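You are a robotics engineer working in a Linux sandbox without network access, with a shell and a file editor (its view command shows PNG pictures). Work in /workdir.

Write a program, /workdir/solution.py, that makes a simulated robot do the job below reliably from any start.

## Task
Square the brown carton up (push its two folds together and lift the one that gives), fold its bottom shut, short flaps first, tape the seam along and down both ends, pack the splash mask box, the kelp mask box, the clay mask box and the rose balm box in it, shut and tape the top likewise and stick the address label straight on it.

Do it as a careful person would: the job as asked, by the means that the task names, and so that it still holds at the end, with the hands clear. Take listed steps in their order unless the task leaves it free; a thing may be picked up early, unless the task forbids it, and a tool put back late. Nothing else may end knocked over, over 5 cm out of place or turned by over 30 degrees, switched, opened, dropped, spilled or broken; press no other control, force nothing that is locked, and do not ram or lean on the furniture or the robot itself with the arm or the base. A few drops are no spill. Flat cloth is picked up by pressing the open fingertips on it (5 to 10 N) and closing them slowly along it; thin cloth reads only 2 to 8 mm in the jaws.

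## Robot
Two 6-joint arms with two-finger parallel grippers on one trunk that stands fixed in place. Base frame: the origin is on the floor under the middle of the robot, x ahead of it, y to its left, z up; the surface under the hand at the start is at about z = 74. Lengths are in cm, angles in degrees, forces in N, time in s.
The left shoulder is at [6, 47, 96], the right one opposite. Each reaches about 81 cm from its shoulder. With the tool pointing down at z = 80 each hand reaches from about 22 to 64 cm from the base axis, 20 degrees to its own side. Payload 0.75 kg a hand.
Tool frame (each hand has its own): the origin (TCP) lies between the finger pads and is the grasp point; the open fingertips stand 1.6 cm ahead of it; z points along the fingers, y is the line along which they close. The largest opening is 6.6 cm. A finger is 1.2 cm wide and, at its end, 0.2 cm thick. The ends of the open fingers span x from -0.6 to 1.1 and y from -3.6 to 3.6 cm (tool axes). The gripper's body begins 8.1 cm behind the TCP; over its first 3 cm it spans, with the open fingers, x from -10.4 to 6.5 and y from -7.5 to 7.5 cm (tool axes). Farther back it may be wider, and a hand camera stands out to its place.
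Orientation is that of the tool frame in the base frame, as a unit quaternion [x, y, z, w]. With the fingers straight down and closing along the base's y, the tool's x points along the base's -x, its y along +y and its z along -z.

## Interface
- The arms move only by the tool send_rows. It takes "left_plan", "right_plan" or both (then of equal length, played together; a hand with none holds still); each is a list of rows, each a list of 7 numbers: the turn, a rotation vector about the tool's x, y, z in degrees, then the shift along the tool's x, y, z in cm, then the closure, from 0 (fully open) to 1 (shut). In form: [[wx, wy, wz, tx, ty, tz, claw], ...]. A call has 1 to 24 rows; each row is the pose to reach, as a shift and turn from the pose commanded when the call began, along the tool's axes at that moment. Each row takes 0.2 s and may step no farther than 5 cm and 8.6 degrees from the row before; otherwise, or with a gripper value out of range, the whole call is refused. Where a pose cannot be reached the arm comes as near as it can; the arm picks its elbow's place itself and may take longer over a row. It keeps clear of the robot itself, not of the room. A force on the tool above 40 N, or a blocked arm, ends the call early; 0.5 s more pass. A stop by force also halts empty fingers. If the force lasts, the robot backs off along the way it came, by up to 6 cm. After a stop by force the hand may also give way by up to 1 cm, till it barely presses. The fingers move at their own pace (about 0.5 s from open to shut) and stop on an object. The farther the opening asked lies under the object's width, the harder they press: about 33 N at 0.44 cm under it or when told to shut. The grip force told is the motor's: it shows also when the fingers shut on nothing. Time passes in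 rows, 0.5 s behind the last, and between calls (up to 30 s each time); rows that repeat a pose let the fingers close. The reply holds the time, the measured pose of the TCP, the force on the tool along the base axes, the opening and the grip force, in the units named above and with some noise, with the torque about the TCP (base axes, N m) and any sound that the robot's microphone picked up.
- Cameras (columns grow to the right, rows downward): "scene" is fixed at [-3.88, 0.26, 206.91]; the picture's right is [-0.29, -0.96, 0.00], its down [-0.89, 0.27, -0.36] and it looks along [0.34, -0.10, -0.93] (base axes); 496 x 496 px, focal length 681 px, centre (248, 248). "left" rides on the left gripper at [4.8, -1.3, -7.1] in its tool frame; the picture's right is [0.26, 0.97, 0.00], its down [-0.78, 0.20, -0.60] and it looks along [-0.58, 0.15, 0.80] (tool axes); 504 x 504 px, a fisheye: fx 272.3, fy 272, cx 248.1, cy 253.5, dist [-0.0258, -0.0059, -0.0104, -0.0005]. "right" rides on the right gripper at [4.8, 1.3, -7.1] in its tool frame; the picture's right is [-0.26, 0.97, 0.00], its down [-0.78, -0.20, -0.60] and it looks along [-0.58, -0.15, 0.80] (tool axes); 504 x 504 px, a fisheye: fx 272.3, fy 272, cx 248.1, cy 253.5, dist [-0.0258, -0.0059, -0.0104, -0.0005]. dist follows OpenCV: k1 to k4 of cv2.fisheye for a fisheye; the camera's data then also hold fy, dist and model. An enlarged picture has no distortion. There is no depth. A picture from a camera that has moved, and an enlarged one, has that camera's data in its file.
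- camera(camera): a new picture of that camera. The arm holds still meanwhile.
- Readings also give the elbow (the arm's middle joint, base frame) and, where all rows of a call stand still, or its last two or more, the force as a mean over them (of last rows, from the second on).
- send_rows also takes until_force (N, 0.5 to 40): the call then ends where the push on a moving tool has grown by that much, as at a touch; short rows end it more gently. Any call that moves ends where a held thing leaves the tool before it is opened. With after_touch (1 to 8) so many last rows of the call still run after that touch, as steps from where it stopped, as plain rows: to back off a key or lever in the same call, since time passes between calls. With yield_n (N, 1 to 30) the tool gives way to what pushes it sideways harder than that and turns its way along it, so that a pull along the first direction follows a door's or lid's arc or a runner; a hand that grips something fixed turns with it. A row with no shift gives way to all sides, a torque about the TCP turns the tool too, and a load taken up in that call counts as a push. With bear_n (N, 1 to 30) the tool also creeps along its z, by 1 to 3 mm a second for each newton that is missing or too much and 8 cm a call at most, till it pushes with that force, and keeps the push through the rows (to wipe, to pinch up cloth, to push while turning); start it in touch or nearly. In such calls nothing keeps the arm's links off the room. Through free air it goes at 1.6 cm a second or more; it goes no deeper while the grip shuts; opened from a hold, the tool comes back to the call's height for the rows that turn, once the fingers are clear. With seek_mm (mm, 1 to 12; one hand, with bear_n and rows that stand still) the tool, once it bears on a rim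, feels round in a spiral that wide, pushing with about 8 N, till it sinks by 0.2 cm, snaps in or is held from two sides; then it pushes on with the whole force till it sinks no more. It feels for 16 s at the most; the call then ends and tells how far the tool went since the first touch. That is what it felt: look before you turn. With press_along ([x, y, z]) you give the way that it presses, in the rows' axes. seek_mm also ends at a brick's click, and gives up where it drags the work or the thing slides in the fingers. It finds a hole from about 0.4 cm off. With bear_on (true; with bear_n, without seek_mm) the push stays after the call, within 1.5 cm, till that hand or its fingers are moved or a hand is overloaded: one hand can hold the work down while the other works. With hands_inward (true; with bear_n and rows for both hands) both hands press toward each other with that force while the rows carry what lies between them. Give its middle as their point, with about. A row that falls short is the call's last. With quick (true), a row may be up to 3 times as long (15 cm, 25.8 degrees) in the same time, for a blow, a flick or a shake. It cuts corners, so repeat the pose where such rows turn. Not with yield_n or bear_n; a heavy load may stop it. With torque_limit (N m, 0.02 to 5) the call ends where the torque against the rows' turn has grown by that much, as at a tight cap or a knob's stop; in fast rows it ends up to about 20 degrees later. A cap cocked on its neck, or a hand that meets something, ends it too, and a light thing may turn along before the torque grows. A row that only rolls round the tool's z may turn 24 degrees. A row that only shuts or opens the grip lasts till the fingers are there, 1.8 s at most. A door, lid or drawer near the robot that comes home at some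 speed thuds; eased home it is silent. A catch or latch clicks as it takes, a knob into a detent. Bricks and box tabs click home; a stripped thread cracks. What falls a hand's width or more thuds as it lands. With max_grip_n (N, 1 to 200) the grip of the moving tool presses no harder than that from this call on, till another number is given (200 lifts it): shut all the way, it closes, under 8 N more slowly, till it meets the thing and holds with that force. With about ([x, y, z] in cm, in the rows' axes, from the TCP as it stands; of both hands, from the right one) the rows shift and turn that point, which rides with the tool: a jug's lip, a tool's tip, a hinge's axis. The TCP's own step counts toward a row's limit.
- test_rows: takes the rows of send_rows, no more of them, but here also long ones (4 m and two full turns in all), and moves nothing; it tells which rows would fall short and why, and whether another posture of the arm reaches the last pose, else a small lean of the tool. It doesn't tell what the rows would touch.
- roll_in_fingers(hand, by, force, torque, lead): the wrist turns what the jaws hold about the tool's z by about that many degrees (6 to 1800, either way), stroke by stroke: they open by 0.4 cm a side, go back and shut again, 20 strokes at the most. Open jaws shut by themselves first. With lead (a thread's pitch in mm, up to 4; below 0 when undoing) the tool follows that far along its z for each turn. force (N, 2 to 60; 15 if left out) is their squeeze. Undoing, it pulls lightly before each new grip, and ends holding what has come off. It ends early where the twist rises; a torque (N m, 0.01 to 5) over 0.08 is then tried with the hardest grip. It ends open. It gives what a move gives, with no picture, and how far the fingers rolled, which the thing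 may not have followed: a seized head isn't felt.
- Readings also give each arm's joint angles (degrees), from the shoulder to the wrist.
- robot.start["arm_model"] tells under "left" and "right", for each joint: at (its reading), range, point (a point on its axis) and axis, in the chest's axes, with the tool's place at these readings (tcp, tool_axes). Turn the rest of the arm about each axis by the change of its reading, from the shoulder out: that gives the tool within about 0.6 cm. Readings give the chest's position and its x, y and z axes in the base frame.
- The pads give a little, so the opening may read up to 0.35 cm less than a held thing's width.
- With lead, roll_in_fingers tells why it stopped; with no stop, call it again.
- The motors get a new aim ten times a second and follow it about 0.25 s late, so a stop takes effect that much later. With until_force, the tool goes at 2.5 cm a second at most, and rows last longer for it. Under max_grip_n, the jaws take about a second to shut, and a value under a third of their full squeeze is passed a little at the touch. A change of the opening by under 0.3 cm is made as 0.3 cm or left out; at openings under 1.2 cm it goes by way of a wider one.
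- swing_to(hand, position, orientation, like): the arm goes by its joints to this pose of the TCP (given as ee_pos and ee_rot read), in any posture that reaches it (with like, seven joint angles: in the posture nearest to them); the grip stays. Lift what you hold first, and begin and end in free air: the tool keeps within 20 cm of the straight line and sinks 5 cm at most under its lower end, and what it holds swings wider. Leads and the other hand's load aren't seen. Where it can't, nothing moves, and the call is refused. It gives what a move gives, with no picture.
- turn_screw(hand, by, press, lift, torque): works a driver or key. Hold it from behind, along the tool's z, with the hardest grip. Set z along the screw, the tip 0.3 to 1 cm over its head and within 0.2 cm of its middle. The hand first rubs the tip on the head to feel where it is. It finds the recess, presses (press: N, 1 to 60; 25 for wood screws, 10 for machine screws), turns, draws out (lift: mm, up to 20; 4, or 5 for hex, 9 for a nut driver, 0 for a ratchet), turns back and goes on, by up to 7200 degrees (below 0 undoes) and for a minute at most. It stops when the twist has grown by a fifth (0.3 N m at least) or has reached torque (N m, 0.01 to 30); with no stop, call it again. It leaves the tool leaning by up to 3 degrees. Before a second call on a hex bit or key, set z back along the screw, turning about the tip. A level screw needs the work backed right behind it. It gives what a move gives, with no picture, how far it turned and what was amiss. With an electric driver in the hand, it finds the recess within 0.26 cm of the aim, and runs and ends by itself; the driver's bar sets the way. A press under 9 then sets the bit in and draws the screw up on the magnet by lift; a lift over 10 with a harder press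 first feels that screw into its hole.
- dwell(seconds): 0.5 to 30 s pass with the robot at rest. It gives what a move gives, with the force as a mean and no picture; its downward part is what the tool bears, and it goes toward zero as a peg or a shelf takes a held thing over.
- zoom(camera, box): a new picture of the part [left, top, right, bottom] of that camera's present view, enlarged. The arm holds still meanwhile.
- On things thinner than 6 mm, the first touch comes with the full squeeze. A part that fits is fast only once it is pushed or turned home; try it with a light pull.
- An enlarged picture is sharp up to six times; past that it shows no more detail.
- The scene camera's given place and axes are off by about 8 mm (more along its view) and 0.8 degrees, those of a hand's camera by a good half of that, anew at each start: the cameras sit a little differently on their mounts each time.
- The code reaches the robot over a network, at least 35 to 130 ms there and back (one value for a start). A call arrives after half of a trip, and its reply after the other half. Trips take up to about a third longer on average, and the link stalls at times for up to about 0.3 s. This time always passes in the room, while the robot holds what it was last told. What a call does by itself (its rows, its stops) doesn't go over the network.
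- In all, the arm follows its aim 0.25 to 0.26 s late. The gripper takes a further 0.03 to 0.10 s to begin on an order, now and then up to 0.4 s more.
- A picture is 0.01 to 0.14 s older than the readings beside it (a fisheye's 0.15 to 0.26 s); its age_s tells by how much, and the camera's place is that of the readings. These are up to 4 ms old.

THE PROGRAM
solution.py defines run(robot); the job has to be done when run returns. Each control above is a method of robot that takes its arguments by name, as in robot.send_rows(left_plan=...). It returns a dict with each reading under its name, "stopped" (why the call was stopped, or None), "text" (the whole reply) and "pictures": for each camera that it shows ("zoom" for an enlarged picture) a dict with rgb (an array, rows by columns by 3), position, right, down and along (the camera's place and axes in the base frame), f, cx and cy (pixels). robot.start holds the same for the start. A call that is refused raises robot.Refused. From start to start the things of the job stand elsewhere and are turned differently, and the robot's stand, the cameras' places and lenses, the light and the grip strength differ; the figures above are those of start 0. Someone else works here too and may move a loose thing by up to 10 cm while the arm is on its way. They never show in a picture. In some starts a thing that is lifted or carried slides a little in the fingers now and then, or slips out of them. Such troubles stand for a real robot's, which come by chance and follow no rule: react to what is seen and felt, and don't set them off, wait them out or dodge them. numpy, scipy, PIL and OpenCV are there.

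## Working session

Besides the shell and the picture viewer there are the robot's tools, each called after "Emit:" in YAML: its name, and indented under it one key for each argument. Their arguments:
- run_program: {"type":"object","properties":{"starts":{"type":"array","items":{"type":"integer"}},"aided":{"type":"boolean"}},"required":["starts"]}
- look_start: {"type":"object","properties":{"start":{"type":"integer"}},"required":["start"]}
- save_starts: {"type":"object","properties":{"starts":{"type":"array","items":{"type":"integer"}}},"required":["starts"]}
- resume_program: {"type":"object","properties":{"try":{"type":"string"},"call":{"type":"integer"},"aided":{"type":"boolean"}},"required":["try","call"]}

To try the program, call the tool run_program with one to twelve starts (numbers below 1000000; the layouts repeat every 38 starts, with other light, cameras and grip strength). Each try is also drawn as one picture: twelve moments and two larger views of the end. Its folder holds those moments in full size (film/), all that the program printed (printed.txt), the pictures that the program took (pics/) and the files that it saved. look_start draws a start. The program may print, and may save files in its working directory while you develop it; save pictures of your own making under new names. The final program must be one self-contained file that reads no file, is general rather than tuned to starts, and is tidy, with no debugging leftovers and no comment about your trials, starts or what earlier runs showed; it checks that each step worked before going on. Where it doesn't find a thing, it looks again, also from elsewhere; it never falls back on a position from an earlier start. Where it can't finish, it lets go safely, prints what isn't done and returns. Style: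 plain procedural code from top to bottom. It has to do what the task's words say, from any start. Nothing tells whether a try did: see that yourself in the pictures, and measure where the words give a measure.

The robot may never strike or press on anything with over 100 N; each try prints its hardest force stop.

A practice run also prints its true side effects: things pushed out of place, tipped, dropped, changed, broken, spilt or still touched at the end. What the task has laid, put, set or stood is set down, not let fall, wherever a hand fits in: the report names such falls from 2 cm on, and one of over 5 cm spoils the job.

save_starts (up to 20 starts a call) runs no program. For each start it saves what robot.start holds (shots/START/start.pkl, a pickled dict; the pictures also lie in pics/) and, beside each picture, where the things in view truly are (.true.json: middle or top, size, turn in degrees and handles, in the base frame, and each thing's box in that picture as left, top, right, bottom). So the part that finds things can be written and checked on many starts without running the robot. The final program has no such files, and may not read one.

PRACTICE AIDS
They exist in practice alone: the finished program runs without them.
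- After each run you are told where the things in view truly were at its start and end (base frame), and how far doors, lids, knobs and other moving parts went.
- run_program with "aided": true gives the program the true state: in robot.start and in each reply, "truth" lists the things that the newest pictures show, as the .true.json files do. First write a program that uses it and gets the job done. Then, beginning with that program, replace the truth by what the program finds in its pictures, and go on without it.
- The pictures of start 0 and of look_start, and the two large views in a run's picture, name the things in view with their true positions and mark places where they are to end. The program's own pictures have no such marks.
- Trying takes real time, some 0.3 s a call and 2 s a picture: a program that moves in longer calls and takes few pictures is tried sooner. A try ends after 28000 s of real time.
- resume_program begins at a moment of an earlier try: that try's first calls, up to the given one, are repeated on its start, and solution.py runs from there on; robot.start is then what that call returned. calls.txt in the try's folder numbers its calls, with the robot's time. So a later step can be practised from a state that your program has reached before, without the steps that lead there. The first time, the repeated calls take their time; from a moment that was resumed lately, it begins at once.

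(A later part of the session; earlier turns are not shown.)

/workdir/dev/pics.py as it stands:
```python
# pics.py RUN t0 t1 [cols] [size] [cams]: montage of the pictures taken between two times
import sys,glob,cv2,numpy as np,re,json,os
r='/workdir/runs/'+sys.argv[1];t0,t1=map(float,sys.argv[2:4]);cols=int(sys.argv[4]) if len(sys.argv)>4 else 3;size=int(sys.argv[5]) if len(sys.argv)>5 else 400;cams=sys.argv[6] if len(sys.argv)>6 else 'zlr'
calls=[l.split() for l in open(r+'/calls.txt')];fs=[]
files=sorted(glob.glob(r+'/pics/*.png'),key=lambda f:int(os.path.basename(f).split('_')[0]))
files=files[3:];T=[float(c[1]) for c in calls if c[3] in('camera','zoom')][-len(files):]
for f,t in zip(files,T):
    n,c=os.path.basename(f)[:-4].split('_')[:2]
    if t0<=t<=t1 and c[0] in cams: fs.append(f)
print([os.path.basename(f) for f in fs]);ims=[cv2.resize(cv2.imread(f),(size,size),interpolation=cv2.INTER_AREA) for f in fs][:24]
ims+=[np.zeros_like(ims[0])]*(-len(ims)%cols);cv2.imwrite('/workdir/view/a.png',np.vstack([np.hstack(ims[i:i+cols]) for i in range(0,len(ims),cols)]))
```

```bash
cd /workdir; ls; wc -l src/*.py; cat src/d_things.py
```

```text
__pycache__
dev
pics
runs
shots
solution.py
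src
start0
view
   390 src/a_motion.py
   299 src/b_vision.py
   132 src/c_fit.py
   311 src/d_things.py
   199 src/e_boxes.py
   264 src/f_carton.py
    82 src/g_flaps.py
   102 src/h_over.py
   294 src/i_tape.py
   161 src/j_pack.py
   117 src/k_label.py
   222 src/l_plan.py
  2573 total


# ---------------------------------------------------------------- the things of the job

def placed(parts, place, axes):
    return [(shape, place + axes @ own, axes @ own_axes) for shape, own, own_axes in parts]


def rigid(*shapes):
    return [(shape, np.zeros(3), np.eye(3)) for shape in shapes]


def cuboid(length, breadth, height):
    return block((-length / 2, length / 2), (-breadth / 2, breadth / 2), (-height / 2, height / 2))


CARD, LENGTH, BREADTH, FLAP = 0.37, 22.0, 14.9, 7.55
HINGE = (5.55, 5.2)  # from the carton's middle to the creases of its long and its short flaps
WALLS = [cuboid(size + CARD, CARD, 2 * hinge) for size, hinge in zip((LENGTH, BREADTH), HINGE)]
FLAPS = [block((0.3 - size / 2, size / 2 - 0.3), (-CARD / 2, CARD / 2), (0, FLAP)) for size in (LENGTH, BREADTH)]
OPEN, SHUT = (0,) * 4, (90,) * 4


def carton_parts(corner, upper, lower):
    """Walls, upper flaps and lower flaps round the carton's middle, with x along it and z through it;
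    each four begin at -y and go round by +x."""
    half, side = LENGTH / 2 * X, BREADTH / 2 * heading(corner)
    rim = [-half - side, half - side, half + side, side - half]
    walls, flaps = [], {1: [], -1: []}
    for k in range(4):
        axes = about_z(yaw_of(rim[(k + 1) % 4] - rim[k]))
        middle = (rim[k] + rim[(k + 1) % 4] - CARD * axes[:, 1]) / 2
        walls.append((WALLS[k % 2], middle, axes))
        for end, angle in ((1, upper[k]), (-1, lower[k])):
            along = end * Z * cos(angle) + axes[:, 1] * sin(angle)
            flaps[end].append((FLAPS[k % 2], middle + end * HINGE[k % 2] * Z, tool(along, axes[:, 0])))
    return walls + flaps[1] + flaps[-1]


def lying(corner):
    """The carton on its side, with the middle of the wall that it lies on for its origin."""
    return placed(carton_parts(corner, OPEN, OPEN), BREADTH / 2 * vec(cos(corner), 0, sin(corner)) + CARD * Z,
                  np.column_stack([X, Z, -Y]))


def box_shape(size):
    return rigid(cuboid(*size)), size[2] / 2, np.arange(0, 180, 6.0 if size[0] > 10 else 9.0)


BOXES = {'splash mask box': (15, 4.7, 4.7), 'kelp mask box': (10.5, 5.5, 3.6),
         'clay mask box': (5.6, 5.6, 4.6), 'rose balm box': (7.8, 4.8, 3.2)}
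LABEL = cuboid(7.6, 11.4, 0.03)
LABEL_ON_FEEDER = vec(0, -2.6, 7.5)
ROLLER, ROLLER_RADIUS = vec(11.0, -5.87, 0), 1.25
GUN = rigid(drum(0, 0, 5.45, (-2.4, 2.4), 18), drum(0, 0, 3.9, (-2.45, 2.45), 14),
            drum(*ROLLER[:2], ROLLER_RADIUS, (-2.4, 2.4), 12),
            solid(corners((-18.65, -6), (-3.8, -1.6), (-1.2, 1.2)) + corners((-18.65, -6), (-3.3, -2.1), (-1.75, 1.75))))
# each thing's parts, how high its origin lies over the table, and the turns to try in looking for it
SHAPES = {'carton': (lying(2), 0, np.arange(-150, -29, 3.0)),
          'feeder': (rigid(block((-6, 6), (-5.6, 5.6), (0, 7.45))) + [(LABEL, LABEL_ON_FEEDER, np.eye(3))],
                     0, np.arange(-150, -29, 6.0)),
          'gun': (GUN, 2.9, np.arange(-60, 61, 4.0)),
          **{name: box_shape(size) for name, size in BOXES.items()}}
# how the things that are carried may lie after a fall
RESTS = {**{name: [box_shape(size) for size in sorted(set(permutations(sizes))) if size[0] >= size[1] and size[2] < 6]
            for name, sizes in BOXES.items()}, 'gun': [(GUN, 2.9, np.arange(-180, 180, 6.0))]}
GUN_RESTS = [(0, 0), (0, 180), (-6.4, 90), (-22, -90)]  # its pitch and roll on either face and on either edge
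STANCES = {'on its side': 0, 'on its flaps': HINGE[0] + FLAP, 'upright': HINGE[0] + CARD / 2}


def carton_shape(stance, corner, upper):
    if stance == 'on its side':
        return lying(corner)
    return carton_parts(corner, upper, OPEN if stance == 'on its flaps' else SHUT)


def size_of(name):
    """A box's length, breadth and height as it lies."""
    return np.ptp(S.shape[name][0][0][0].corners, axis=0)


def standing(x, stance):
    """The carton's pose in that stance, given its x, y and yaw."""
    return vec(x[0], x[1], S.table + STANCES[stance]), about_z(x[2])


def on_table(name, x):
    """A thing's pose, given its x, y and yaw and, if it doesn't lie level on the table, its lift, pitch and roll."""
    lift, pitch, roll = [*x[3:], 0, 0, 0][:3]
    return vec(x[0], x[1], S.table + S.shape[name][1] + lift), about_z(x[2]) @ about_y(pitch) @ about_x(roll)


def perched(name):
    return len(S.spot[name]) > 3


def model_of(name):
    return lambda x: placed(S.shape[name][0], *on_table(name, x))


def note(name, x):
    level = (np.abs(x[3:]) < vec(0.6, 7, 7)[:len(x) - 3]).all()
    S.spot[name] = vec(*x[:3] if level else x)
    S.parts[name] = model_of(name)(S.spot[name])


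def note_carton(x, stance, corner, upper):
    S.stance, S.corner, S.upper = stance, corner, list(upper)
    S.shape['carton'] = carton_shape(stance, corner, upper), STANCES[stance], x[2] + np.arange(-45, 46, 3.0)
    note('carton', x[:3])


def others(*names):
    return [part for name, parts in S.parts.items() if name not in names for part in parts]


# ---------------------------------------------------------------- keeping clear

def cloud(parts):
    return np.vstack([place + shape.points @ axes.T for shape, place, axes in parts])


def gaps(points, parts):
    """How far each point is from the nearest of the parts, at the least."""
    gap = np.full(points.shape[:-1], np.inf)
    for shape, place, axes in parts:
        gap = np.minimum(gap, ((points - place) @ (axes @ shape.planes[:, :3].T) + shape.planes[:, 3]).max(-1))
    return gap


def gap_between(a, b):
    """How far two lists of parts are apart; more than 6 cm counts as 6."""
    one, other = (np.array([[*(place + axes @ shape.middle), shape.radius] for shape, place, axes in parts])
                  .reshape(-1, 4) for parts in (a, b))
    near = np.linalg.norm(one[:, None, :3] - other[:, :3], axis=2) < one[:, 3:] + other[:, 3] + 6
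    a, b = list(compress(a, near.any(1))), list(compress(b, near.any(0)))
    return min(6, gaps(cloud(a), b).min(), gaps(cloud(b), a).min()) if a else 6


def off_platform(points):
    """How far the points keep from the robot's platform and from the posts of its shoulders."""
    post = np.hypot(points[:, 0] - 6, np.abs(points[:, 1]) - 47) - 10.5
    return min(np.maximum(points[:, 0] - 17.7, points[:, 2] - 83.6).min(), np.maximum(post, points[:, 2] - 101).min())


def clearance(parts, around):
    """How far the parts keep from those around them, the table and the robot's platform."""
    points = cloud(parts)
    return min(gap_between(parts, around), points[:, 2].min() - S.table, off_platform(points))


def limb(hand, pose):
    """The hand at this pose, with its forearm and with what it holds."""
    return hand_parts(pose, width(hand)) + placed(S.load[hand], *pose) + links(hand, inverse(hand, pose))[1:]


def raised(q, by):
    return q + by * vec(0, -1, 0.3, 0, 0, 0)


def travel(hand, pose):
    """Takes a hand to a pose by the joints, as high as it must to keep clear of everything."""
    other = OTHER[hand]
    around = others() + limb(other, S.aim[other]) + links(other, joints(other))
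    start, goal = inverse(hand, S.aim[hand]), inverse(hand, pose)
    room = [clearance(limb(hand, forward(hand, q)), around) for q in (start, goal)]
    needed = min(2.8, *room) - 0.3
    ways = [[]] + [way for by in (10, 22, 35) for way in (
        [raised(start, by)], [raised(goal, by)], [raised(start, by), raised(goal, by)])]
    ways.append([raised(start, 30), AWAY, raised(goal, 30)])
    above = [inverse(hand, shifted(end, 8 * Z)) for end in (S.aim[hand], pose)]
    exits = [[inverse(hand, shifted(S.aim[hand], 4 * heading(yaw) + up * Z)) for up in (1, 10)] for yaw in range(0, 360, 90)]
    ways += [above[:1] + way + above[1:] for way in ways] + [first + way for first in exits for way in ways[:4]]
    for least, way in product((needed, min(needed, 0.8), min(needed, 0.2)) if room[1] > -0.5 else (), ways):
        if all(clearance(limb(hand, p), around) > least for p in joint_path(hand, way + [goal])):
            swing({hand: way + [goal]})
            return
    raise Failed(f'the {hand} hand has no free way')


def park(*hands):
    for hand in hands:
        travel(hand, forward(hand, AWAY))


# ---------------------------------------------------------------- finding things

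ZONES = [vec(48, y, TABLE) for y in (20, -20, -58)]
FOUND = 0.42  # the support that a thing has where it truly is, at the least


def watching(hand, target, back, height, side=0):
    """A pose from which the hand's camera sees the target, from about its shoulder's side."""
    toward = heading(yaw_of(shoulder(hand) - target) + side)
    return looking(hand, target + back * toward + height * Z, target, toward)


def look_round(middle, radius, sides):
    """Pictures of a part of the table from the scene camera and from the nearer hand."""
    park(*HANDS)
    views, hand = [overview(middle, radius + 6)], 'left' if middle[1] > 0 else 'right'
    grip(hand, 0)
    for side in sides:
        poses = [watching(hand, middle, back, 42, side) for back in range(12, 40, 3)]
        travel(hand, next((pose for pose in poses if leeway(hand, [pose]) > 1), poses[-1]))
        dwell(0.5)
        views.append(picture(hand))
    park(hand)
    return middle, radius, views


def find(name, zones, shapes, least=FOUND, count=6):
    """Searches zones of the table, each a middle, a radius and pictures, for a thing in one of the shapes."""
    model, around, results = model_of(name), others(name, 'others'), [(least, None, S.shape[name])]
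    views = [view for zone in zones for view in zone[2]]
    for shape, (middle, radius, pictures) in product(shapes, zones):
        S.shape[name] = shape
        for guess in search(model, middle, radius, shape[2], pictures if count > 6 else pictures[:2], count):
            x, support = fit(model, guess, (0.5, 0.5, 4, 0.7, 7, 7)[:len(guess)], views, around, (1, 0.2))
            points = cloud(model(x))
            inner = points if len(x) == 3 else (points + points.mean(0)) / 2
            if np.mean(gaps(inner, around) < 0.3) < 0.1 and points[:, 2].min() > S.table - 0.8:
                results.append((support, x, shape))
    support, x, S.shape[name] = max(results, key=lambda result: result[0])
    log('find', name, x, '%.2f' % support, 'next', ['%.2f' % r[0] for r in sorted(results[1:], key=lambda r: -r[0]) if x is None or norm(r[1][:2] - x[:2]) > 3][:1], 'cpu %d' % time.process_time()) #dev
    if x is not None:
        note(name, x)
    return x is not None


def fallen(name, tilts, levels):
    """A thing's shapes after a fall: with these pitches and rolls, and its lowest point at these levels."""
    tilts = [vec(*tilt) + rest for tilt in tilts for rest in (GUN_RESTS if name == 'gun' else [0])]
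    return [(parts, height, [(yaw, level - height - (cloud(parts) @ (about_y(pitch) @ about_x(roll))[2]).min(), pitch, roll)
                             for yaw, level, (pitch, roll) in product(yaws, levels, tilts)])
            for parts, height, yaws in RESTS[name]]


def seek(name):
    """Looks for a thing near where it was, also on top of others or leaning on them; then all over the
    table from other sides."""
    shapes, count = fallen(name, [(0, 0)], [0.1]) if name in RESTS else [S.shape[name]], 24 if name == 'gun' else 8
    if name in S.spot:
        middle = vec(*S.spot[name][:2], S.table)
        zone = look_round(middle, 16, (0, -60, 60))
        if find(name, [zone], shapes, 0.56 if name in RESTS else FOUND, count):
            return
        tops = {round((cloud([part])[:, 2].max() - S.table) / 1.8) * 1.8
                for part in others(name) if gaps(middle + Z * np.arange(25)[:, None], [part]).min() < 8}
        tilts = [tilt for tilt in product(range(-36, 37, 18), repeat=2) if np.abs(tilt).sum() < 40]
        if name in RESTS and find(name, [(middle, 12, zone[2])], fallen(name, tilts, {0, *tops}), FOUND, 40):
            return
    if not find(name, [look_round(middle, 24, (0, 80, -80)) for middle in ZONES], shapes, FOUND, count):
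        raise Failed(f'the {name} is not to be seen')


def measure(name, views):
    """Measures a thing anew. False if it isn't in its place."""
    x, support = fit(model_of(name), S.spot[name], (0.7, 0.7, 4, 0.4, 4, 4)[:len(S.spot[name])], views,
                     others(name, 'others'))
    if support > FOUND:
        note(name, x)
    return support > FOUND


def confirm(name, views):
    """Measures a thing anew. False if it had gone from its place and had to be sought."""
    if measure(name, views):
        return True
    seek(name)
    if name in BOXES and perched(name):
        raise Failed(f'the {name} does not lie flat on the table')
    return False


def glance(target, radius, *hands):
    dwell(0.5)
    return [overview(target, radius)] + [picture(hand) for hand in hands]


def other_things():
    """Hulls round the landmarks that belong to none of the job's things."""
    points = S.landmarks[(np.abs(S.landmarks - vec(60, 0, S.table + 16)) < vec(40, 90, 15.5)).all(1)]
    points = points[gaps(points, others()) > 2]
    group = connected_components(np.linalg.norm(points - points[:, None], axis=2) < 7, False)[1]
    rim = np.array(corners((-1.5, 1.5), (-1.5, 1.5), (1.5,)))
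    tops = [(points[group == k][:, None] + rim).reshape(-1, 3) for k in np.flatnonzero(np.bincount(group) > 3)]
    hulls = [np.vstack([top, top * vec(1, 1, 0) + S.table * Z]) for top in tops]
    return rigid(*(solid(hull[ConvexHull(hull).vertices]) for hull in hulls))


def survey():
    """Finds the job's things, the table's height and near edge, and what else stands about."""
    views = calibrate()
    zones = [look_round(middle, 24, (-50, 50)) for middle in ZONES]
    for name in SHAPES:
        if not find(name, zones[1:] if name == 'gun' else zones[:2], [SHAPES[name]]):
            seek(name)
    fresh = [view for zone in zones for view in zone[2]]
    S.table += np.median([fit(model_of(name), (*S.spot[name][:3], 0), (0.1, 0.1, 0.5, 0.3), views + fresh,
                              others(name))[0][3] for name in SHAPES])
    for name in SHAPES:
        confirm(name, fresh)
    note_carton(S.spot['carton'], 'on its side', 2, OPEN)
    rim = block((0, 0.01), (-65, 10), (-0.01, 0))
    S.near = max((fit(lambda x: [(rim, vec(x[0], 0, S.table), about_z(x[1]))], (x, 0), (0.6, 1),
                      views + fresh, others(), (1, 0.2)) for x in np.arange(20, 37, 1.5)),
                 key=lambda result: result[1])[0][0]
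    points = cloud(others())
    S.span = points[:, 1].min(), points[:, 1].max() + 4
    S.parts['others'] = other_things()
```

```bash
cd /workdir; cat src/g_flaps.py
```

```text
# ---------------------------------------------------------------- folding flaps

SPIN = vec(0, 0, -9)  # how spreading its long flaps turns the carton
SPREAD = {'on its flaps': (-40, 3), 'upright': (-72, 30)}  # how far and for how many seconds


def flap_pose(frame, hand, k, angle, radius, off, tilt, flare=0, back=0):
    """The fingertips `off` outside flap k, which stands at that angle, and `back` toward the hand's
    end of the carton; the hand leans by `tilt` toward that end and by `flare` toward its side."""
    s, inward = SIDE[hand], heading(90 + 90 * k)
    crease = HINGE[k % 2] * Z - inward * ((BREADTH, LENGTH)[k % 2] + CARD) / 2
    tip = crease + radius * (cos(angle) * Z + sin(angle) * inward) + off * (sin(angle) * Z - cos(angle) * inward)
    axes = turn(-s * flare * X) @ tool(s * sin(tilt) * X - cos(tilt) * Z, X if k == 3 else -X)
    return leaning(hand, frame[0] + frame[1] @ (tip - s * back * X), frame[1] @ axes)


def spreading_way(frame, hand):
    last = SPREAD[S.stance][0]
    arc = [(a, 6, -0.55 - max(0, 0.7 + a / 35)) for a in np.linspace(0, last, 2 - int(last / 6))]
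    return [flap_pose(frame, hand, 1 + SIDE[hand], a, radius, off, 33, max(0, -a - 40) / 2, max(-0.3 + a / 12, -1.8))
            for a, radius, off in [(0, 11, -2.4), (0, 6, -2.4)] + arc]


def short_way(frame, hand):
    arc = [(a, np.interp(a, (40, 110), (5.7, 4.7)), 0.9) for a in np.linspace(0, 148, 17)]
    return [flap_pose(frame, hand, 2 + SIDE[hand], *spot, 10) for spot in [(0, 11, 3), (0, 5.7, 2.5)] + arc]


def long_way(frame, hand):
    first, lean = min(S.upper[1 + SIDE[hand]], 30), (36, 14) if hand == 'left' else (15, 27)
    arc = [(a, np.interp(a, (50, 90), (5.7, 5)), 0.45) for a in np.linspace(first, 98, 17)]
    return [flap_pose(frame, hand, 1 + SIDE[hand], *spot, *lean) for spot in [(first, 11, 3), (first, 5.7, 2)] + arc]


def aside(hand, pose):
    return shifted(pose, 7 * unit((shoulder(hand) - pose[0]) * vec(1, 1, 0)) + Z)


def bend(ways, most, seconds):
    """Bends two opposite flaps at once, holds them so that the creases set, and lets them go."""
    for hand in HANDS:
        grip(hand, 1)
        travel(hand, aside(hand, ways[hand][0]))
    go({hand: way[:2] for hand, way in ways.items()}, step=2.5)
    done = work({hand: way[2:] + way[-1:] for hand, way in ways.items()}, most, snags=3)
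    status('left', 'bent'); status('right'); tell() #dev
    if done:
        dwell(seconds)
    ease(*HANDS)
    move({hand: (way[-3:1:-2] if done else []) + [way[0], aside(hand, way[0])] for hand, way in ways.items()}, step=2.5)


def crease(flaps, way, spot, most, seconds, rest, enough):
    """Bends a pair of flaps till they rest at about that angle, `enough` at the least. Where the
    arms don't reach them, the carton is first slid to the spot."""
    for tries in range(4):
        if all((S.upper[k] - enough) * rest > 0 for k in flaps):
            return
        if tries < 3:
            log('crease', way.__name__, ['%.1f' % leeway(hand, way(carton_frame(), hand)) for hand in HANDS]) #dev
            if min(leeway(hand, way(carton_frame(), hand)) for hand in HANDS) < 0.3:
                slide_carton(spot)
            bend({hand: way(carton_frame(), hand) for hand in HANDS}, most, seconds)
            note_carton(S.spot['carton'], S.stance, S.corner, [rest if k in flaps else S.upper[k] for k in range(4)])
            see_carton(flaps=range(4))
    raise Failed('the flaps do not stay bent')


def spread_flaps(spot):
    """Bends the long flaps outward, so that a hand fits between them."""
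    last, seconds = SPREAD[S.stance]
    crease((0, 2), spreading_way, spot - SPIN, 14, seconds, 0.55 * last, 0.6 * last + 13)


def fold_flaps(spot):
    """Folds the short flaps in, then the long ones over them."""
    if min(S.upper[1], S.upper[3]) < 76 and not S.packed:
        spread_flaps(spot)
    crease((1, 3), short_way, spot, 12, 30, 88, 76)
    crease((0, 2), long_way, spot, 14, 30, 53, 40)
```

```bash
cd /workdir; ls runs/134_start189 runs/134_start189/film; grep -n "" runs/134_start189/printed.txt | tail -60 | cut -c1-260
```

```text
runs/134_start189:
calls.txt
film
film.png
log.txt
pics
printed.txt
s0.pkl
s1.pkl
s2.pkl
solution.py

runs/134_start189/film:
00_0s.png
01_47s.png
02_85s.png
03_139s.png
04_246s.png
05_390s.png
06_511s.png
07_590s.png
08_597s.png
09_674s.png
10_794s.png
11_973s.png
1:SAVED s0 199.3
2:SAVED s1 206.2
3:SAVED s2 634.6
4:Trouble: the carton does not look as it should.
5:Trouble: the carton does not look as it should.
6:Trouble: the carton does not look as it should.
7:Trouble: the carton does not look as it should.
8:Not done: fold its bottom shut, tape the bottom, turn the carton over, pack the boxes, fold the top shut, tape the top, stick the label on.
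```

```bash
cd /workdir; cat src/f_carton.py
```

```text
# ---------------------------------------------------------------- watching the carton

def carton_frame():
    return on_table('carton', S.spot['carton'])


def watch():
    """Pictures of the carton from the scene camera and from both hands."""
    middle = cloud(S.parts['carton']).mean(0)
    for hand in HANDS:
        travel(hand, watching(hand, middle, min(30, norm((shoulder(hand) - middle)[:2]) - 17), 26))
        grip(hand, 0)
    return glance(middle, 24, *HANDS)


def carton_model(x):
    """The carton's parts, given its x, y, yaw and corner and the angles of its upper flaps."""
    return placed(carton_shape(S.stance, x[3], x[4:]), *on_table('carton', x[:3]))


def fit_carton(x, flaps, views):
    """Fits the carton's body, then each of these upper flaps from all angles, then the whole."""
    x, around = np.array(x), others('carton', 'others')
    firm = [i for i in range(12) if i - 4 not in flaps]
    x[:4] = fit(lambda y: [carton_model(np.r_[y, x[4:]])[i] for i in firm], x[:4], (1.2, 1.2, 4, 3), views, around)[0]
    body = [carton_model(x)[i] for i in firm]
    for k in flaps:
        tries = [fit(lambda y: carton_model(np.r_[x[:4], [y[0]] * 4])[4 + k:5 + k], [angle], [5], views, body, (1, 0.3))
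                 for angle in [x[4 + k], *range(-60, 110, 12)]]
        x[4 + k] = max(tries, key=lambda t: t[1] - abs(t[0][0] - x[4 + k]) / 600)[0][0]
    return fit(carton_model, x, (0.3, 0.3, 1, 1) + (1.5 if flaps else 0.01,) * 4, views, around, (1, 0.3))


def see_carton(flaps=(), changes=(0, -12, 12)):
    """Measures the carton's place and corner and the angles of these upper flaps. If it isn't as
    expected it is sought nearby, with its corner changed by so much."""
    for radius in (12, 26):
        views, expected = watch(), np.r_[S.spot['carton'], S.corner, S.upper]
        results = [fit_carton(expected, flaps, views)]
        for corner in S.corner + vec(*changes):
            if max(support for _, support in results) < 0.47:
                guesses = search(lambda y: carton_model(np.r_[y, corner, S.upper]), expected, radius,
                                 S.shape['carton'][2], views, 2)
                results += [fit_carton(np.r_[guess, corner, S.upper], flaps, views) for guess in guesses]
        x, support = max(results, key=lambda result: result[1])
        S.last_fit = x, support #dev
        if support > 0.34:
            note_carton(x, S.stance, x[3], x[4:])
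            return views
    raise Failed('the carton does not look as it should')


def find_stance(*options):
    """Finds out in which of these stances, each near a spot, the carton has come to rest."""
    views, results = watch(), []
    for spot, stance in options:
        note_carton(spot, stance, 90, OPEN)
        results += [(*fit_carton(np.r_[guess, 90, OPEN], (), views), stance)
                    for guess in search(model_of('carton'), spot, 16, S.shape['carton'][2], views, 3)]
    x, _, stance = max(results, key=lambda result: result[1])
    log('stance', [(r[2], '%.2f' % r[1]) for r in results], x) #dev
    note_carton(x, stance, x[3], OPEN)


# ---------------------------------------------------------------- squaring the carton

def dragging_ways(start, end):
    """The open fingertips on the flat carton: one hand to slide it, or both to turn it as well."""
    spots = {'right': 7.5} if abs(end[2] - start[2]) < 1 else {'left': -6, 'right': 21}
    frames = [standing(start + (end - start) * share, 'on its side') for share in np.linspace(0, 1, 4)]
    return {hand: [leaning(hand, place + axes @ vec(along, 0, 0.9), tool(-Z, -axes[:, 1]), 2, 10)
                   for place, axes in frames] for hand, along in spots.items()}


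def drag_carton(x):
    """Slides the flat carton over the table under the fingertips."""
    seen = S.spot['carton']
    ways = dragging_ways(seen, x)
    park(*(set(HANDS) - set(ways)))
    for hand, way in ways.items():
        grip(hand, 0)
        travel(hand, shifted(way[0], 9 * Z))
    if not confirm('carton', glance(carton_frame()[0], 28, *ways)) or norm(S.spot['carton'] - seen) > 2:
        return
    go({hand: shifted(way[0], 1.2 * Z) for hand, way in ways.items()})
    move({hand: way[0] for hand, way in ways.items()}, step=0.5, hold=2, pushes={hand: -7 * Z for hand in ways})
    for k in (1, 2, 3):
        move({hand: way[k] for hand, way in ways.items()}, step=1.2, angle=3, hold=2 * (k == 3),
             pushes={hand: -7 * Z + 3 * unit(way[3][0] - way[0][0]) for hand, way in ways.items()})
    for hand in ways: status(hand, 'dragged') #dev
    note('carton', x)
    ease(*ways)
    move({hand: shifted(S.aim[hand], 9 * Z) for hand in ways})
    see_carton(changes=(0,))


HOOK, FORK = 1.75, 3.5  # the right hand's openings: the lower fingertip is level with the fold's crease, or well under it


def fold_pose(frame, hand, corner, opening, out=0.0, up=0.0):
    """The hand at its fold of the carton, which stands open by that corner. The left fingertips bar the
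    way on the table; the right fold lies between the right ones, the upper one on the carton."""
    if hand == 'left':
        pitch = np.interp(corner, (35, 60), (72, 44))
        tip = vec(-LENGTH / 2 - 0.65 - out, 0, 0.85 * cos(pitch) + up)
        axes = tool(cos(pitch) * X - sin(pitch) * Z, -X)
    else:
        pitch = np.interp(corner, (8, 45), (75, 64))
        axes = jaws(-cos(pitch) * X - sin(pitch) * Z, Z)
        under, slope = opening * cos(pitch) - CARD, max(corner, pitch)
        tip = vec(LENGTH / 2 + BREADTH * cos(corner) + (CARD - under * cos(slope)) / sin(slope) + out, 0,
                  CARD + BREADTH * sin(corner) - under + up) + opening / 2 * axes[:, 1]
    return leaning(hand, frame[0] + frame[1] @ tip, frame[1] @ axes, 1.5, 12)


def hardest_squeeze(frame):
    """The push on the folds that winds no joint up by more than 6.2 degrees."""
    postures = {hand: inverse(hand, fold_pose(frame, hand, 0, HOOK)) for hand in HANDS}
    return 6.2 / max(np.abs(levers(hand, q) @ frame[1][:, 0] / STIFFNESS).max() for hand, q in postures.items())


def take_folds(frame, opening, first):
    """Sets the left fingertips on the table and the right ones over the fold, presses the carton down to
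    the first corner and closes in. Returns each hand's pose by the corner, corrected by what was felt."""
    u = frame[1][:, 0]
    for height in (1.2, 0.3):
        go({hand: fold_pose(frame, hand, max(2, S.corner), opening, 0.8, height) for hand in HANDS}, step=0.8)
    pushes = {'left': -4 * Z, 'right': -3 * Z * (first == 0)}
    move({hand: fold_pose(frame, hand, first, opening, 0.8, -0.2) for hand in HANDS}, step=0.3, hold=2, pushes=pushes)
    up = {hand: -0.2 - lag(hand)[2] for hand in HANDS}
    move({hand: fold_pose(frame, hand, first, opening, -0.5, up[hand]) for hand in HANDS}, step=0.3, hold=2,
         pushes={hand: pushes[hand] + 3 * SIDE[hand] * u for hand in HANDS})
    out = {hand: -0.5 + SIDE[hand] * lag(hand) @ u for hand in HANDS}
    log('level', vec(*up.values()), 'out', vec(*out.values()), first, width('right')); tell() #dev
    return lambda hand, corner: fold_pose(frame, hand, corner, opening, out[hand], up[hand])


LIFT = (0, 2, 5, 8, 12, 18, 28, 44, 60, 75, 86), (17, 17, 17, 17, 16, 14, 12, 8, 6, 5, 4)  # corners and pushes


def lift(frame, pose_at, corners):
    """Pushes the folds together and lifts the right one through these corners. If the carton tilts up
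    instead, or a hand slides over it, the hands come back and False is returned."""
    u, most, spans = frame[1][:, 0], hardest_squeeze(frame), []
    for corner in corners:
        goals = {hand: pose_at(hand, corner) for hand in HANDS}
        force = min(most, np.interp(corner, *LIFT)) * (min(1, (corner - corners[0] + 6) / 35) if corners[0] else 1)
        push = force * unit(goals['left'][0] - goals['right'][0])
        moved = move(goals, step=0.5 if corner < 18 else 1, angle=4, hold=3 * (corner == 0),
                     pushes={'left': -(push @ u) * u - 5 * Z, 'right': push - 2 * Z * (corner == 0)})
        spans.append((lag('left') - lag('right')) @ u)
        if not moved or max(norm(lag(hand)) for hand in HANDS) > 2.8:
            log('lift slides', corner, vec(*spans), S.nudge); status('left'); status('right'); tell() #dev
            S.nudge = min(1, S.nudge + 0.45 * (norm(lag('right')) > 2.8))
            return False
        if spans[-1] - spans[0] > 2.2:
            log('lift tilts', corner, vec(*spans), S.nudge); status('left'); status('right'); tell() #dev
            S.nudge = max(-0.5, S.nudge - 0.35)
            move({'right': [pose_at('right', back) for back in corners[len(spans) - 2::-1]]}, step=1)
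            return False
    log('lifted', vec(*spans)); status('right'); tell() #dev
    return True


def bend_over(frame, pose_at):
    """The right hand bears on the top corner and takes the walls far past square, so that they
    spring back to square."""
    u = frame[1][:, 0]
    move({'right': shifted(pose_at('right', 90), -0.2 * Z)}, step=0.3, hold=2, pushes={'right': -3 * u - 7 * Z})
    status('right', 'bears'); tell() #dev
    move({'left': [shifted(S.aim['left'], by) for by in (2 * Z - 2 * u, 18 * Z - 12 * u)]}, pushes={'left': 0 * Z})
    status('right', 'alone'); tell() #dev
    up = (-0.3 - lag('right')[2]) * Z
    for corner, along, down in ((100, 3, 7), (115, 1.5, 6), (134, 0, 5)):
        move({'right': [shifted(pose_at('right', a), up) for a in (corner - 7, corner)]}, step=0.8,
             pushes={'right': -along * u - down * Z})
        status('right', corner); tell() #dev
    dwell(20)
    move({'right': [shifted(pose_at('right', a), up) for a in range(128, 94, -8)]}, step=0.8, pushes={'right': -2 * Z})


def lift_fold():
    """A flat carton is opened part of the way, with a fingertip in its crease. One that stands open is
    taken in the fork of the fingers, since the crease would nip a fingertip, and squared up."""
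    seen, flat = S.spot['carton'], S.corner < 14
    opening, first = (HOOK, 0) if flat else (FORK, S.corner - 3.5)
    for hand, wide in (('left', 0), ('right', opening + flat * S.nudge)):
        grip(hand, 1 - wide / 6.6)
        travel(hand, fold_pose(carton_frame(), hand, S.corner, opening, 2, 9))
    if not confirm('carton', glance(carton_frame()[0], 28, *HANDS)) or norm(S.spot['carton'] - seen) > 2:
        return
    frame = carton_frame()
    pose_at = take_folds(frame, opening, first)
    lifted = lift(frame, pose_at, [first] + [corner for corner in LIFT[0] if first < corner <= (60 if flat else 90)])
    if lifted and not flat:
        bend_over(frame, pose_at)
        shift('right', 3 * Z, step=0.5, pushes={'right': 0 * Z})
        shift('right', 8 * Z)
    else:
        if lifted:
            move({'right': [pose_at('right', corner) for corner in (48, 36)]}, step=1, pushes={hand: 0 * Z for hand in HANDS})
        move({hand: shifted(pose_of(hand), 1.5 * Z - 2 * SIDE[hand] * frame[1][:, 0]) for hand in HANDS}, step=0.8,
             pushes={hand: 0 * Z for hand in HANDS})
        move({hand: shifted(S.aim[hand], 8 * Z) for hand in HANDS})
    expected = S.corner if not lifted else 25 if flat else 90
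    note_carton(S.spot['carton'], 'on its side', expected, OPEN)
    see_carton(changes=[corner - expected for corner in sorted(range(2, 105, 11), key=lambda c: abs(c - expected))])


# ---------------------------------------------------------------- standing it on its flaps

def standing_way(start, corner, end):
    """The left hand's poses that take the carton from its side onto its flaps, and the carton's.
    The fingers lie on the flap at the slant that leaves the most room."""
    first = attach(start, (BREADTH / 2 * vec(cos(corner), 0, sin(corner)) + CARD * Z, np.column_stack([X, Z, -Y])))
    points, frames, ways = cloud(carton_parts(corner, OPEN, OPEN)), [first], []
    flaps = [carton_parts(corner, (bent,) * 4, OPEN)[6] for bent in (-5, 0)]
    for place, axes in [first] + between(first, end, 8):
        frames.append((vec(*place[:2], S.table + 3 - (points @ axes[2]).min()), axes))
    for slant in (42, 35, 50, 25, 60):
        on_flap = by_tip(vec(-1.8, 0, 3.8), jaws(about_y(-slant) @ -Z, Y))
        pinch, hold = (attach((place, axes * vec(-1, -1, 1)), on_flap) for _, place, axes in flaps)
        way = [attach(first, pinch)] + [attach(frame, hold) for frame in frames[1:] + [end]]
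        place, axes = attach(first, hold)
        inside = place, turn(15 * np.cross(Z, axes[:, 2])) @ axes
        before = shifted(inside, 0.7 * Z - 2.5 * axes[:, 2] - 3.5 * start[1][:, 1])
        ways.append([shifted(before, 9 * Z), before, inside, *way, shifted(way[-1], 3 * Z - 7 * way[-1][1][:, 2])])
    return max(ways, key=lambda way: min(2.5, needs([('left', 4.6, way)], [])[0])), frames


def stand_carton(x):
    """Turns the carton from its side onto its top flaps by the upper one of its bottom flaps."""
    for _ in range(5):
        way, start = standing_way(carton_frame(), S.corner, standing(x, 'on its flaps'))[0], S.spot['carton']
        park('right')
        grip('left', 0.3)
        travel('left', way[0])
        go({'left': way[1]})
        if move({'left': way[2:4]}, step=2):
            settle('left')
            grip('left', 1)
        status('left', 'pinched') #dev
        if not 0.08 < width('left') < 0.9:
            grip('left', 0.3)
            move({'left': way[2::-1]})
            see_carton()
            continue
        held = move({'left': way[4:-2]}, step=2, angle=5)
        if held:
            settle('left')
            held = width('left') > 0.08 and move({'left': shifted(way[-2], -0.2 * Z)}, step=0.8) and width('left') > 0.08
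        status('left', 'down'); tell() #dev
        grip('left', 0.3)
        shift('left', (3 if held else 12) * Z - 7 * S.aim['left'][1][:, 2])
        note_carton(x, 'on its flaps', S.corner, OPEN)
        if not held:
            print('Trouble: the carton slipped out of the fingers.')
            find_stance((start, 'on its side'), (x, 'on its flaps'))
        if S.stance == 'on its flaps':
            see_carton(flaps=range(4))
            return
    raise Failed('the carton could not be stood on its flaps')
```

```bash
cd /workdir; tail -45 runs/134_start189/log.txt | cut -c1-330; ls runs/134_start189/pics | tail -40 | tr '\n' ' '
```

```text
 t542.8 r tip[ 48.83 -25.84  87.63] lag[ 0.07 -0.51 -0.27] r[ 0.8 -0.2  0.5] push[-2.1  5.1 -2.3] F[ 3.3 -3.6  1.9] w1.83 q[ 15.  31.  82.  28.  73. -18.] 
 542.8 C[42.4, -9.6, 74.7]y-68t3 kw=119 lw=61 rw=61
see 557.1 [ 42.21  -9.72 -68.54] corner 20.6 [0. 0. 0. 0.] 0.50
   true 557.1 C[42.5, -9.9, 74.2]y-69t0 kw=160 lw=20
squaring room 0.5
confirm 565.0 carton True [ 42.21  -9.67 -68.57] d [ 0.    0.05 -0.03] 0.55
level [ 0.03 -0.27] out [ 0.17 -0.57] 17.0649933139148 3.54
 578.6 C[42.4, -9.5, 74.2]y-69t0 kw=165 lw=15 rw=15
lifted [ 0.01 -0.    0.03 -0.1  -0.05  0.19  0.09]
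 t587.7 r tip[ 46.04 -18.93  88.99] lag[-0.11 -0.23 -0.37] r[ 0.6 -0.4 -0.4] push[-1.3  3.2 -2. ] F[ 0.3 -2.6  1.7] w3.65 q[24. 29. 83. 28. 69. -8.] 
 587.7 C[42.2, -9.2, 74.5]y-68t2 kw=94 lw=86 rw=86
bears t589.6 r tip[ 45.75 -17.91  89.04] lag[-0.17 -0.35 -0.59] r[ 0.6 -0.8 -0.4] push[-1.1  2.8 -7. ] F[-1.6 -2.6  9. ] w3.65 q[25. 29. 83. 28. 68. -7.] 
 589.6 C[42.2, -9.1, 74.5]y-68t2 kw=89 lw=91 rw=91
alone t591.6 r tip[ 45.73 -17.82  88.97] lag[-0.15 -0.44 -0.52] r[ 0.4 -1.  -0.4] push[-1.1  2.8 -7. ] F[-0.5 -2.2  6. ] w3.54 q[25. 29. 83. 28. 68. -7.] 
 591.6 C[42.1, -8.8, 74.2]y-68t0 kw=92 lw=88 rw=88
100 t593.3 r tip[ 44.5  -15.53  88.92] lag[ 0.21 -0.52 -0.27] r[ 0.3 -0.7  0.2] push[-1.1  2.8 -7. ] F[-3.7 -3.5  9.8] w3.65 q[28. 29. 82. 28. 67. -4.] 
 593.3 C[41.4, -7.8, 74.2]y-68t0 kw=86 lw=94 rw=94
115 t595.2 r tip[ 43.07 -11.89  87.97] lag[ 0.42 -1.05 -0.49] r[ 0.8 -0.5  0.9] push[-0.5  1.4 -6. ] F[-4.2 -0.6 10.6] w3.65 q[33. 31. 81. 29. 65. -1.] 
 595.2 C[41.4, -7.8, 74.2]y-68t0 kw=69 lw=111 rw=111
134 t597.3 r tip[42.53 -9.59 84.63] lag[-0.27 -0.22  0.06] r[-0.2 -0.5 -0. ] push[ 0.  0. -5.] F[-1.3  0.3  4.8] w3.54 q[36. 35. 80. 29. 61.  1.] 
 597.3 C[42.4, -9.6, 74.2]y-68t0 kw=45 lw=135 rw=135
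see 632.8 [ 41.92 -10.23 -68.02] corner 92.7 [0. 0. 0. 0.] 0.49
   true 632.8 C[42.3, -10.5, 74.2]y-68t0 kw=87 lw=93 rw=93
== 3 fold its bottom shut 634.6 cpu 96
pinched t650.8 l tip[ 32.25 -11.58  90.06] lag[ 0.07  0.18 -0.24] r[-0.6 -0.2 -0.2] push[0. 0. 0.] F[-0.5  2.5  1.6] w0.26 q[  79.   46.   91. -129.   57.   62.] 
down t660.3 l tip[43.93 -2.75 97.1 ] lag[-0.25  0.07 -0.8 ] r[-1.3 -0.2  0.5] push[0. 0. 0.] F[-0.2  1.   5.2] w0.23 q[ 63.  28.  86. -72.  34.  91.] 
 660.3 C[39.3, -17.7, 87.2]y-25t90 kw=92 lw=88 rw=88
see 672.4 [ 42.18 -10.14 -24.16] corner 87.4 [ 0.  1. -1.  1.] 0.52
   true 672.4 C[39.0, -17.2, 87.1]y-25t90 kw=92 lw=88 rw=88
crease spreading_way ['2.7', '2.1']
bent t694.0 l tip[49.08 -0.1  98.09] lag[-0.73 -0.68 -0.44] r[ 0.4 -0.6  0.3] push[ 3.5  7.4 -1.1] F[-1.  -6.7  2.7] w0.0 q[ 53.  39.  50. -18.  62.  33.] 
 t694.0 r tip[ 36.01 -19.48  97.74] lag[-0.01 -0.02 -0.08] r[ 0.1 -0.4  0.1] push[-2.4 -5.7  0.3] F[4.8 7.1 0.5] w0.0 q[29. 23. 78. 26. 99. 53.] 
 694.0 C[38.5, -16.9, 87.1]y-38t90 fbf=-39 kbf=-45 kw=84 lw=96 rw=96
TROUBLE the carton does not look as it should 727.1
 t727.1 l tip[ 29.53  10.3  106.09] lag[ 0.16 -0.5  -0.48] r[-0.5 -0.2  0. ] push[0. 0. 0.] F[ 0.3 -1.2  0.4] w6.61 q[ 57.   6.  80.   0.  81. -15.] 
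 t727.1 r tip[ 25.5  -27.2  105.75] lag[ 0.27  0.19 -0.14] r[-0.2 -0.8  0.4] push[0. 0. 0.] F[ 1.7 -0.1 -0.3] w6.61 q[ 46. -24. 112.  -1.  79. -14.] 
TROUBLE the carton does not look as it should 793.2
 t793.2 l tip[ 29.62   9.29 105.75] lag[ 0.07  0.51 -0.15] r[-0.3 -0.5 -0.7] push[0. 0. 0.] F[-0.2  0.6 -0.8] w6.61 q[ 58.   8.  79.  -0.  81. -15.] 
 t793.2 r tip[ 25.64 -26.88 106.  ] lag[ 0.14 -0.14 -0.39] r[ 1.  -0.2  0.1] push[0. 0. 0.] F[-0.3  1.3 -0.6] w6.61 q[ 45. -24. 111.   1.  79. -15.] 
TROUBLE the carton does not look as it should 860.8
 t860.8 l tip[ 29.74   9.26 105.52] lag[-0.06  0.54  0.08] r[-0.7  0.2 -0.4] push[0. 0. 0.] F[ 0.3  1.4 -0.6] w6.61 q[ 58.   8.  79.   1.  80. -15.] 
 t860.8 r tip[ 25.76 -26.96 105.77] lag[ 0.01 -0.05 -0.16] r[ 0.6 -0.8  0.7] push[0. 0. 0.] F[ 0.5  0.9 -0.5] w6.61 q[ 45. -24. 112.   0.  79. -15.] 
TROUBLE the carton does not look as it should 929.5
 t929.5 l tip[ 29.86   9.73 105.99] lag[-0.17  0.08 -0.38] r[-0.7 -0.3  0.2] push[0. 0. 0.] F[-0.2  1.1  0.1] w6.61 q[ 57.   7.  79.   0.  81. -15.] 
 t929.5 r tip[ 25.63 -27.07 105.67] lag[ 0.15  0.06 -0.06] r[ 0.2 -1.   0.6] push[0. 0. 0.] F[0.3 0.4 0. ] w6.61 q[ 46. -24. 112.  -0.  79. -15.] 
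544_left.json 544_left.png 545_right.json 545_right.png 560_zoom.json 560_zoom.png 561_left.json 561_left.png 562_right.json 562_right.png 568_zoom.json 568_zoom.png 569_left.json 569_left.png 570_right.json 570_right.png 587_zoom.json 587_zoom.png 588_left.json 588_left.png 589_right.json 589_right.png 595_zoom.json 595_zoom.png 596_left.json 596_left.png 597_right.json 597_right.png 610_zoom.json 610_zoom.png 611_left.json 611_left.png 612_right.json 612_right.png 618_zoom.json 618_zoom.png 619_left.json 619_left.png 620_right.json 620_right.png 
```

View /workdir/runs/134_start189/film.png

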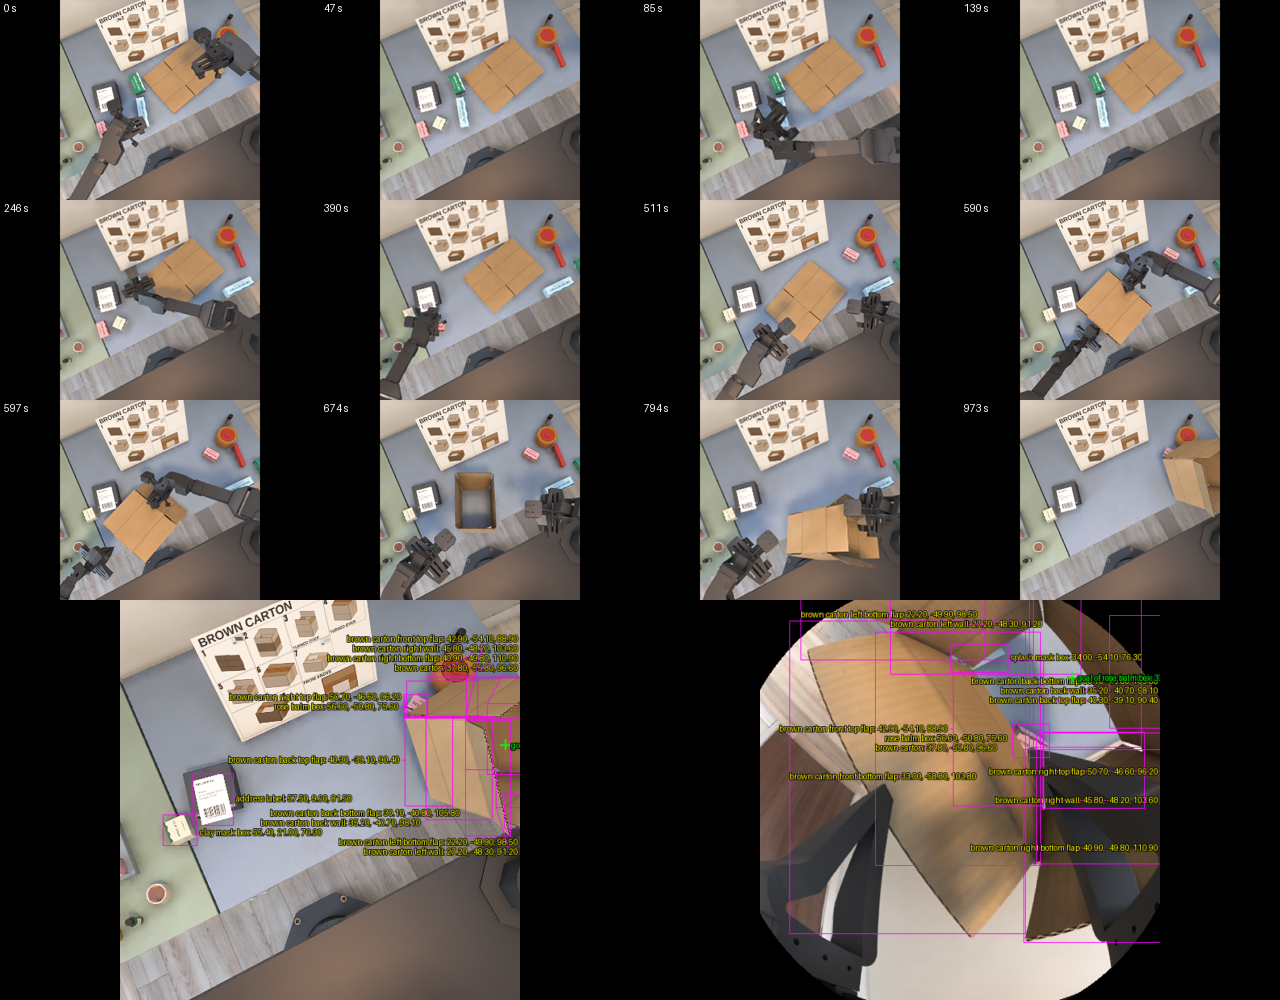

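```bash
cd /workdir; awk '{print}' runs/134_start189/calls.txt | grep -n "" | sed -n '500,548p' | cut -c1-220; python3 dev/pics.py 134_start189 670 730 3 420
```

```text
500:500 727.1 s dwell
501:501 727.2 s zoom
502:502 727.4 s camera
503:503 727.5 s camera
504:504 753.8 s dwell
505:505 755.4 s send_rows
506:506 756.3 s send_rows
507:507 757.1 s send_rows
508:508 758.7 s send_rows
509:509 759.7 s send_rows
510:510 763.9 s send_rows
511:511 766.9 s send_rows
512:512 771.1 s send_rows
513:513 771.9 s send_rows
514:514 775.0 s send_rows
515:515 775.8 s send_rows
516:516 776.9 s dwell
517:517 776.9 s zoom
518:518 777.1 s camera
519:519 777.2 s camera
520:520 789.6 s send_rows
521:521 790.5 s send_rows
522:522 791.3 s send_rows
523:523 792.1 s send_rows
524:524 793.2 s dwell
525:525 793.2 s zoom
526:526 793.4 s camera
527:527 793.5 s camera
528:528 819.2 s dwell
529:529 820.8 s send_rows
530:530 821.6 s send_rows
531:531 823.2 s send_rows
532:532 824.0 s send_rows
533:533 824.8 s send_rows
534:534 825.6 s send_rows
535:535 829.8 s send_rows
536:536 832.8 s send_rows
537:537 837.0 s send_rows
538:538 837.8 s send_rows
539:539 840.8 s send_rows
540:540 841.6 s send_rows
541:541 842.7 s dwell
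542:542 842.8 s zoom
543:543 843.0 s camera
544:544 843.1 s camera
545:545 857.3 s send_rows
546:546 858.1 s send_rows
547:547 858.9 s send_rows
548:548 859.7 s send_rows
['505_zoom.png', '506_left.png', '507_right.png', '535_zoom.png', '536_left.png', '537_right.png', '543_zoom.png', '544_left.png', '545_right.png']
```

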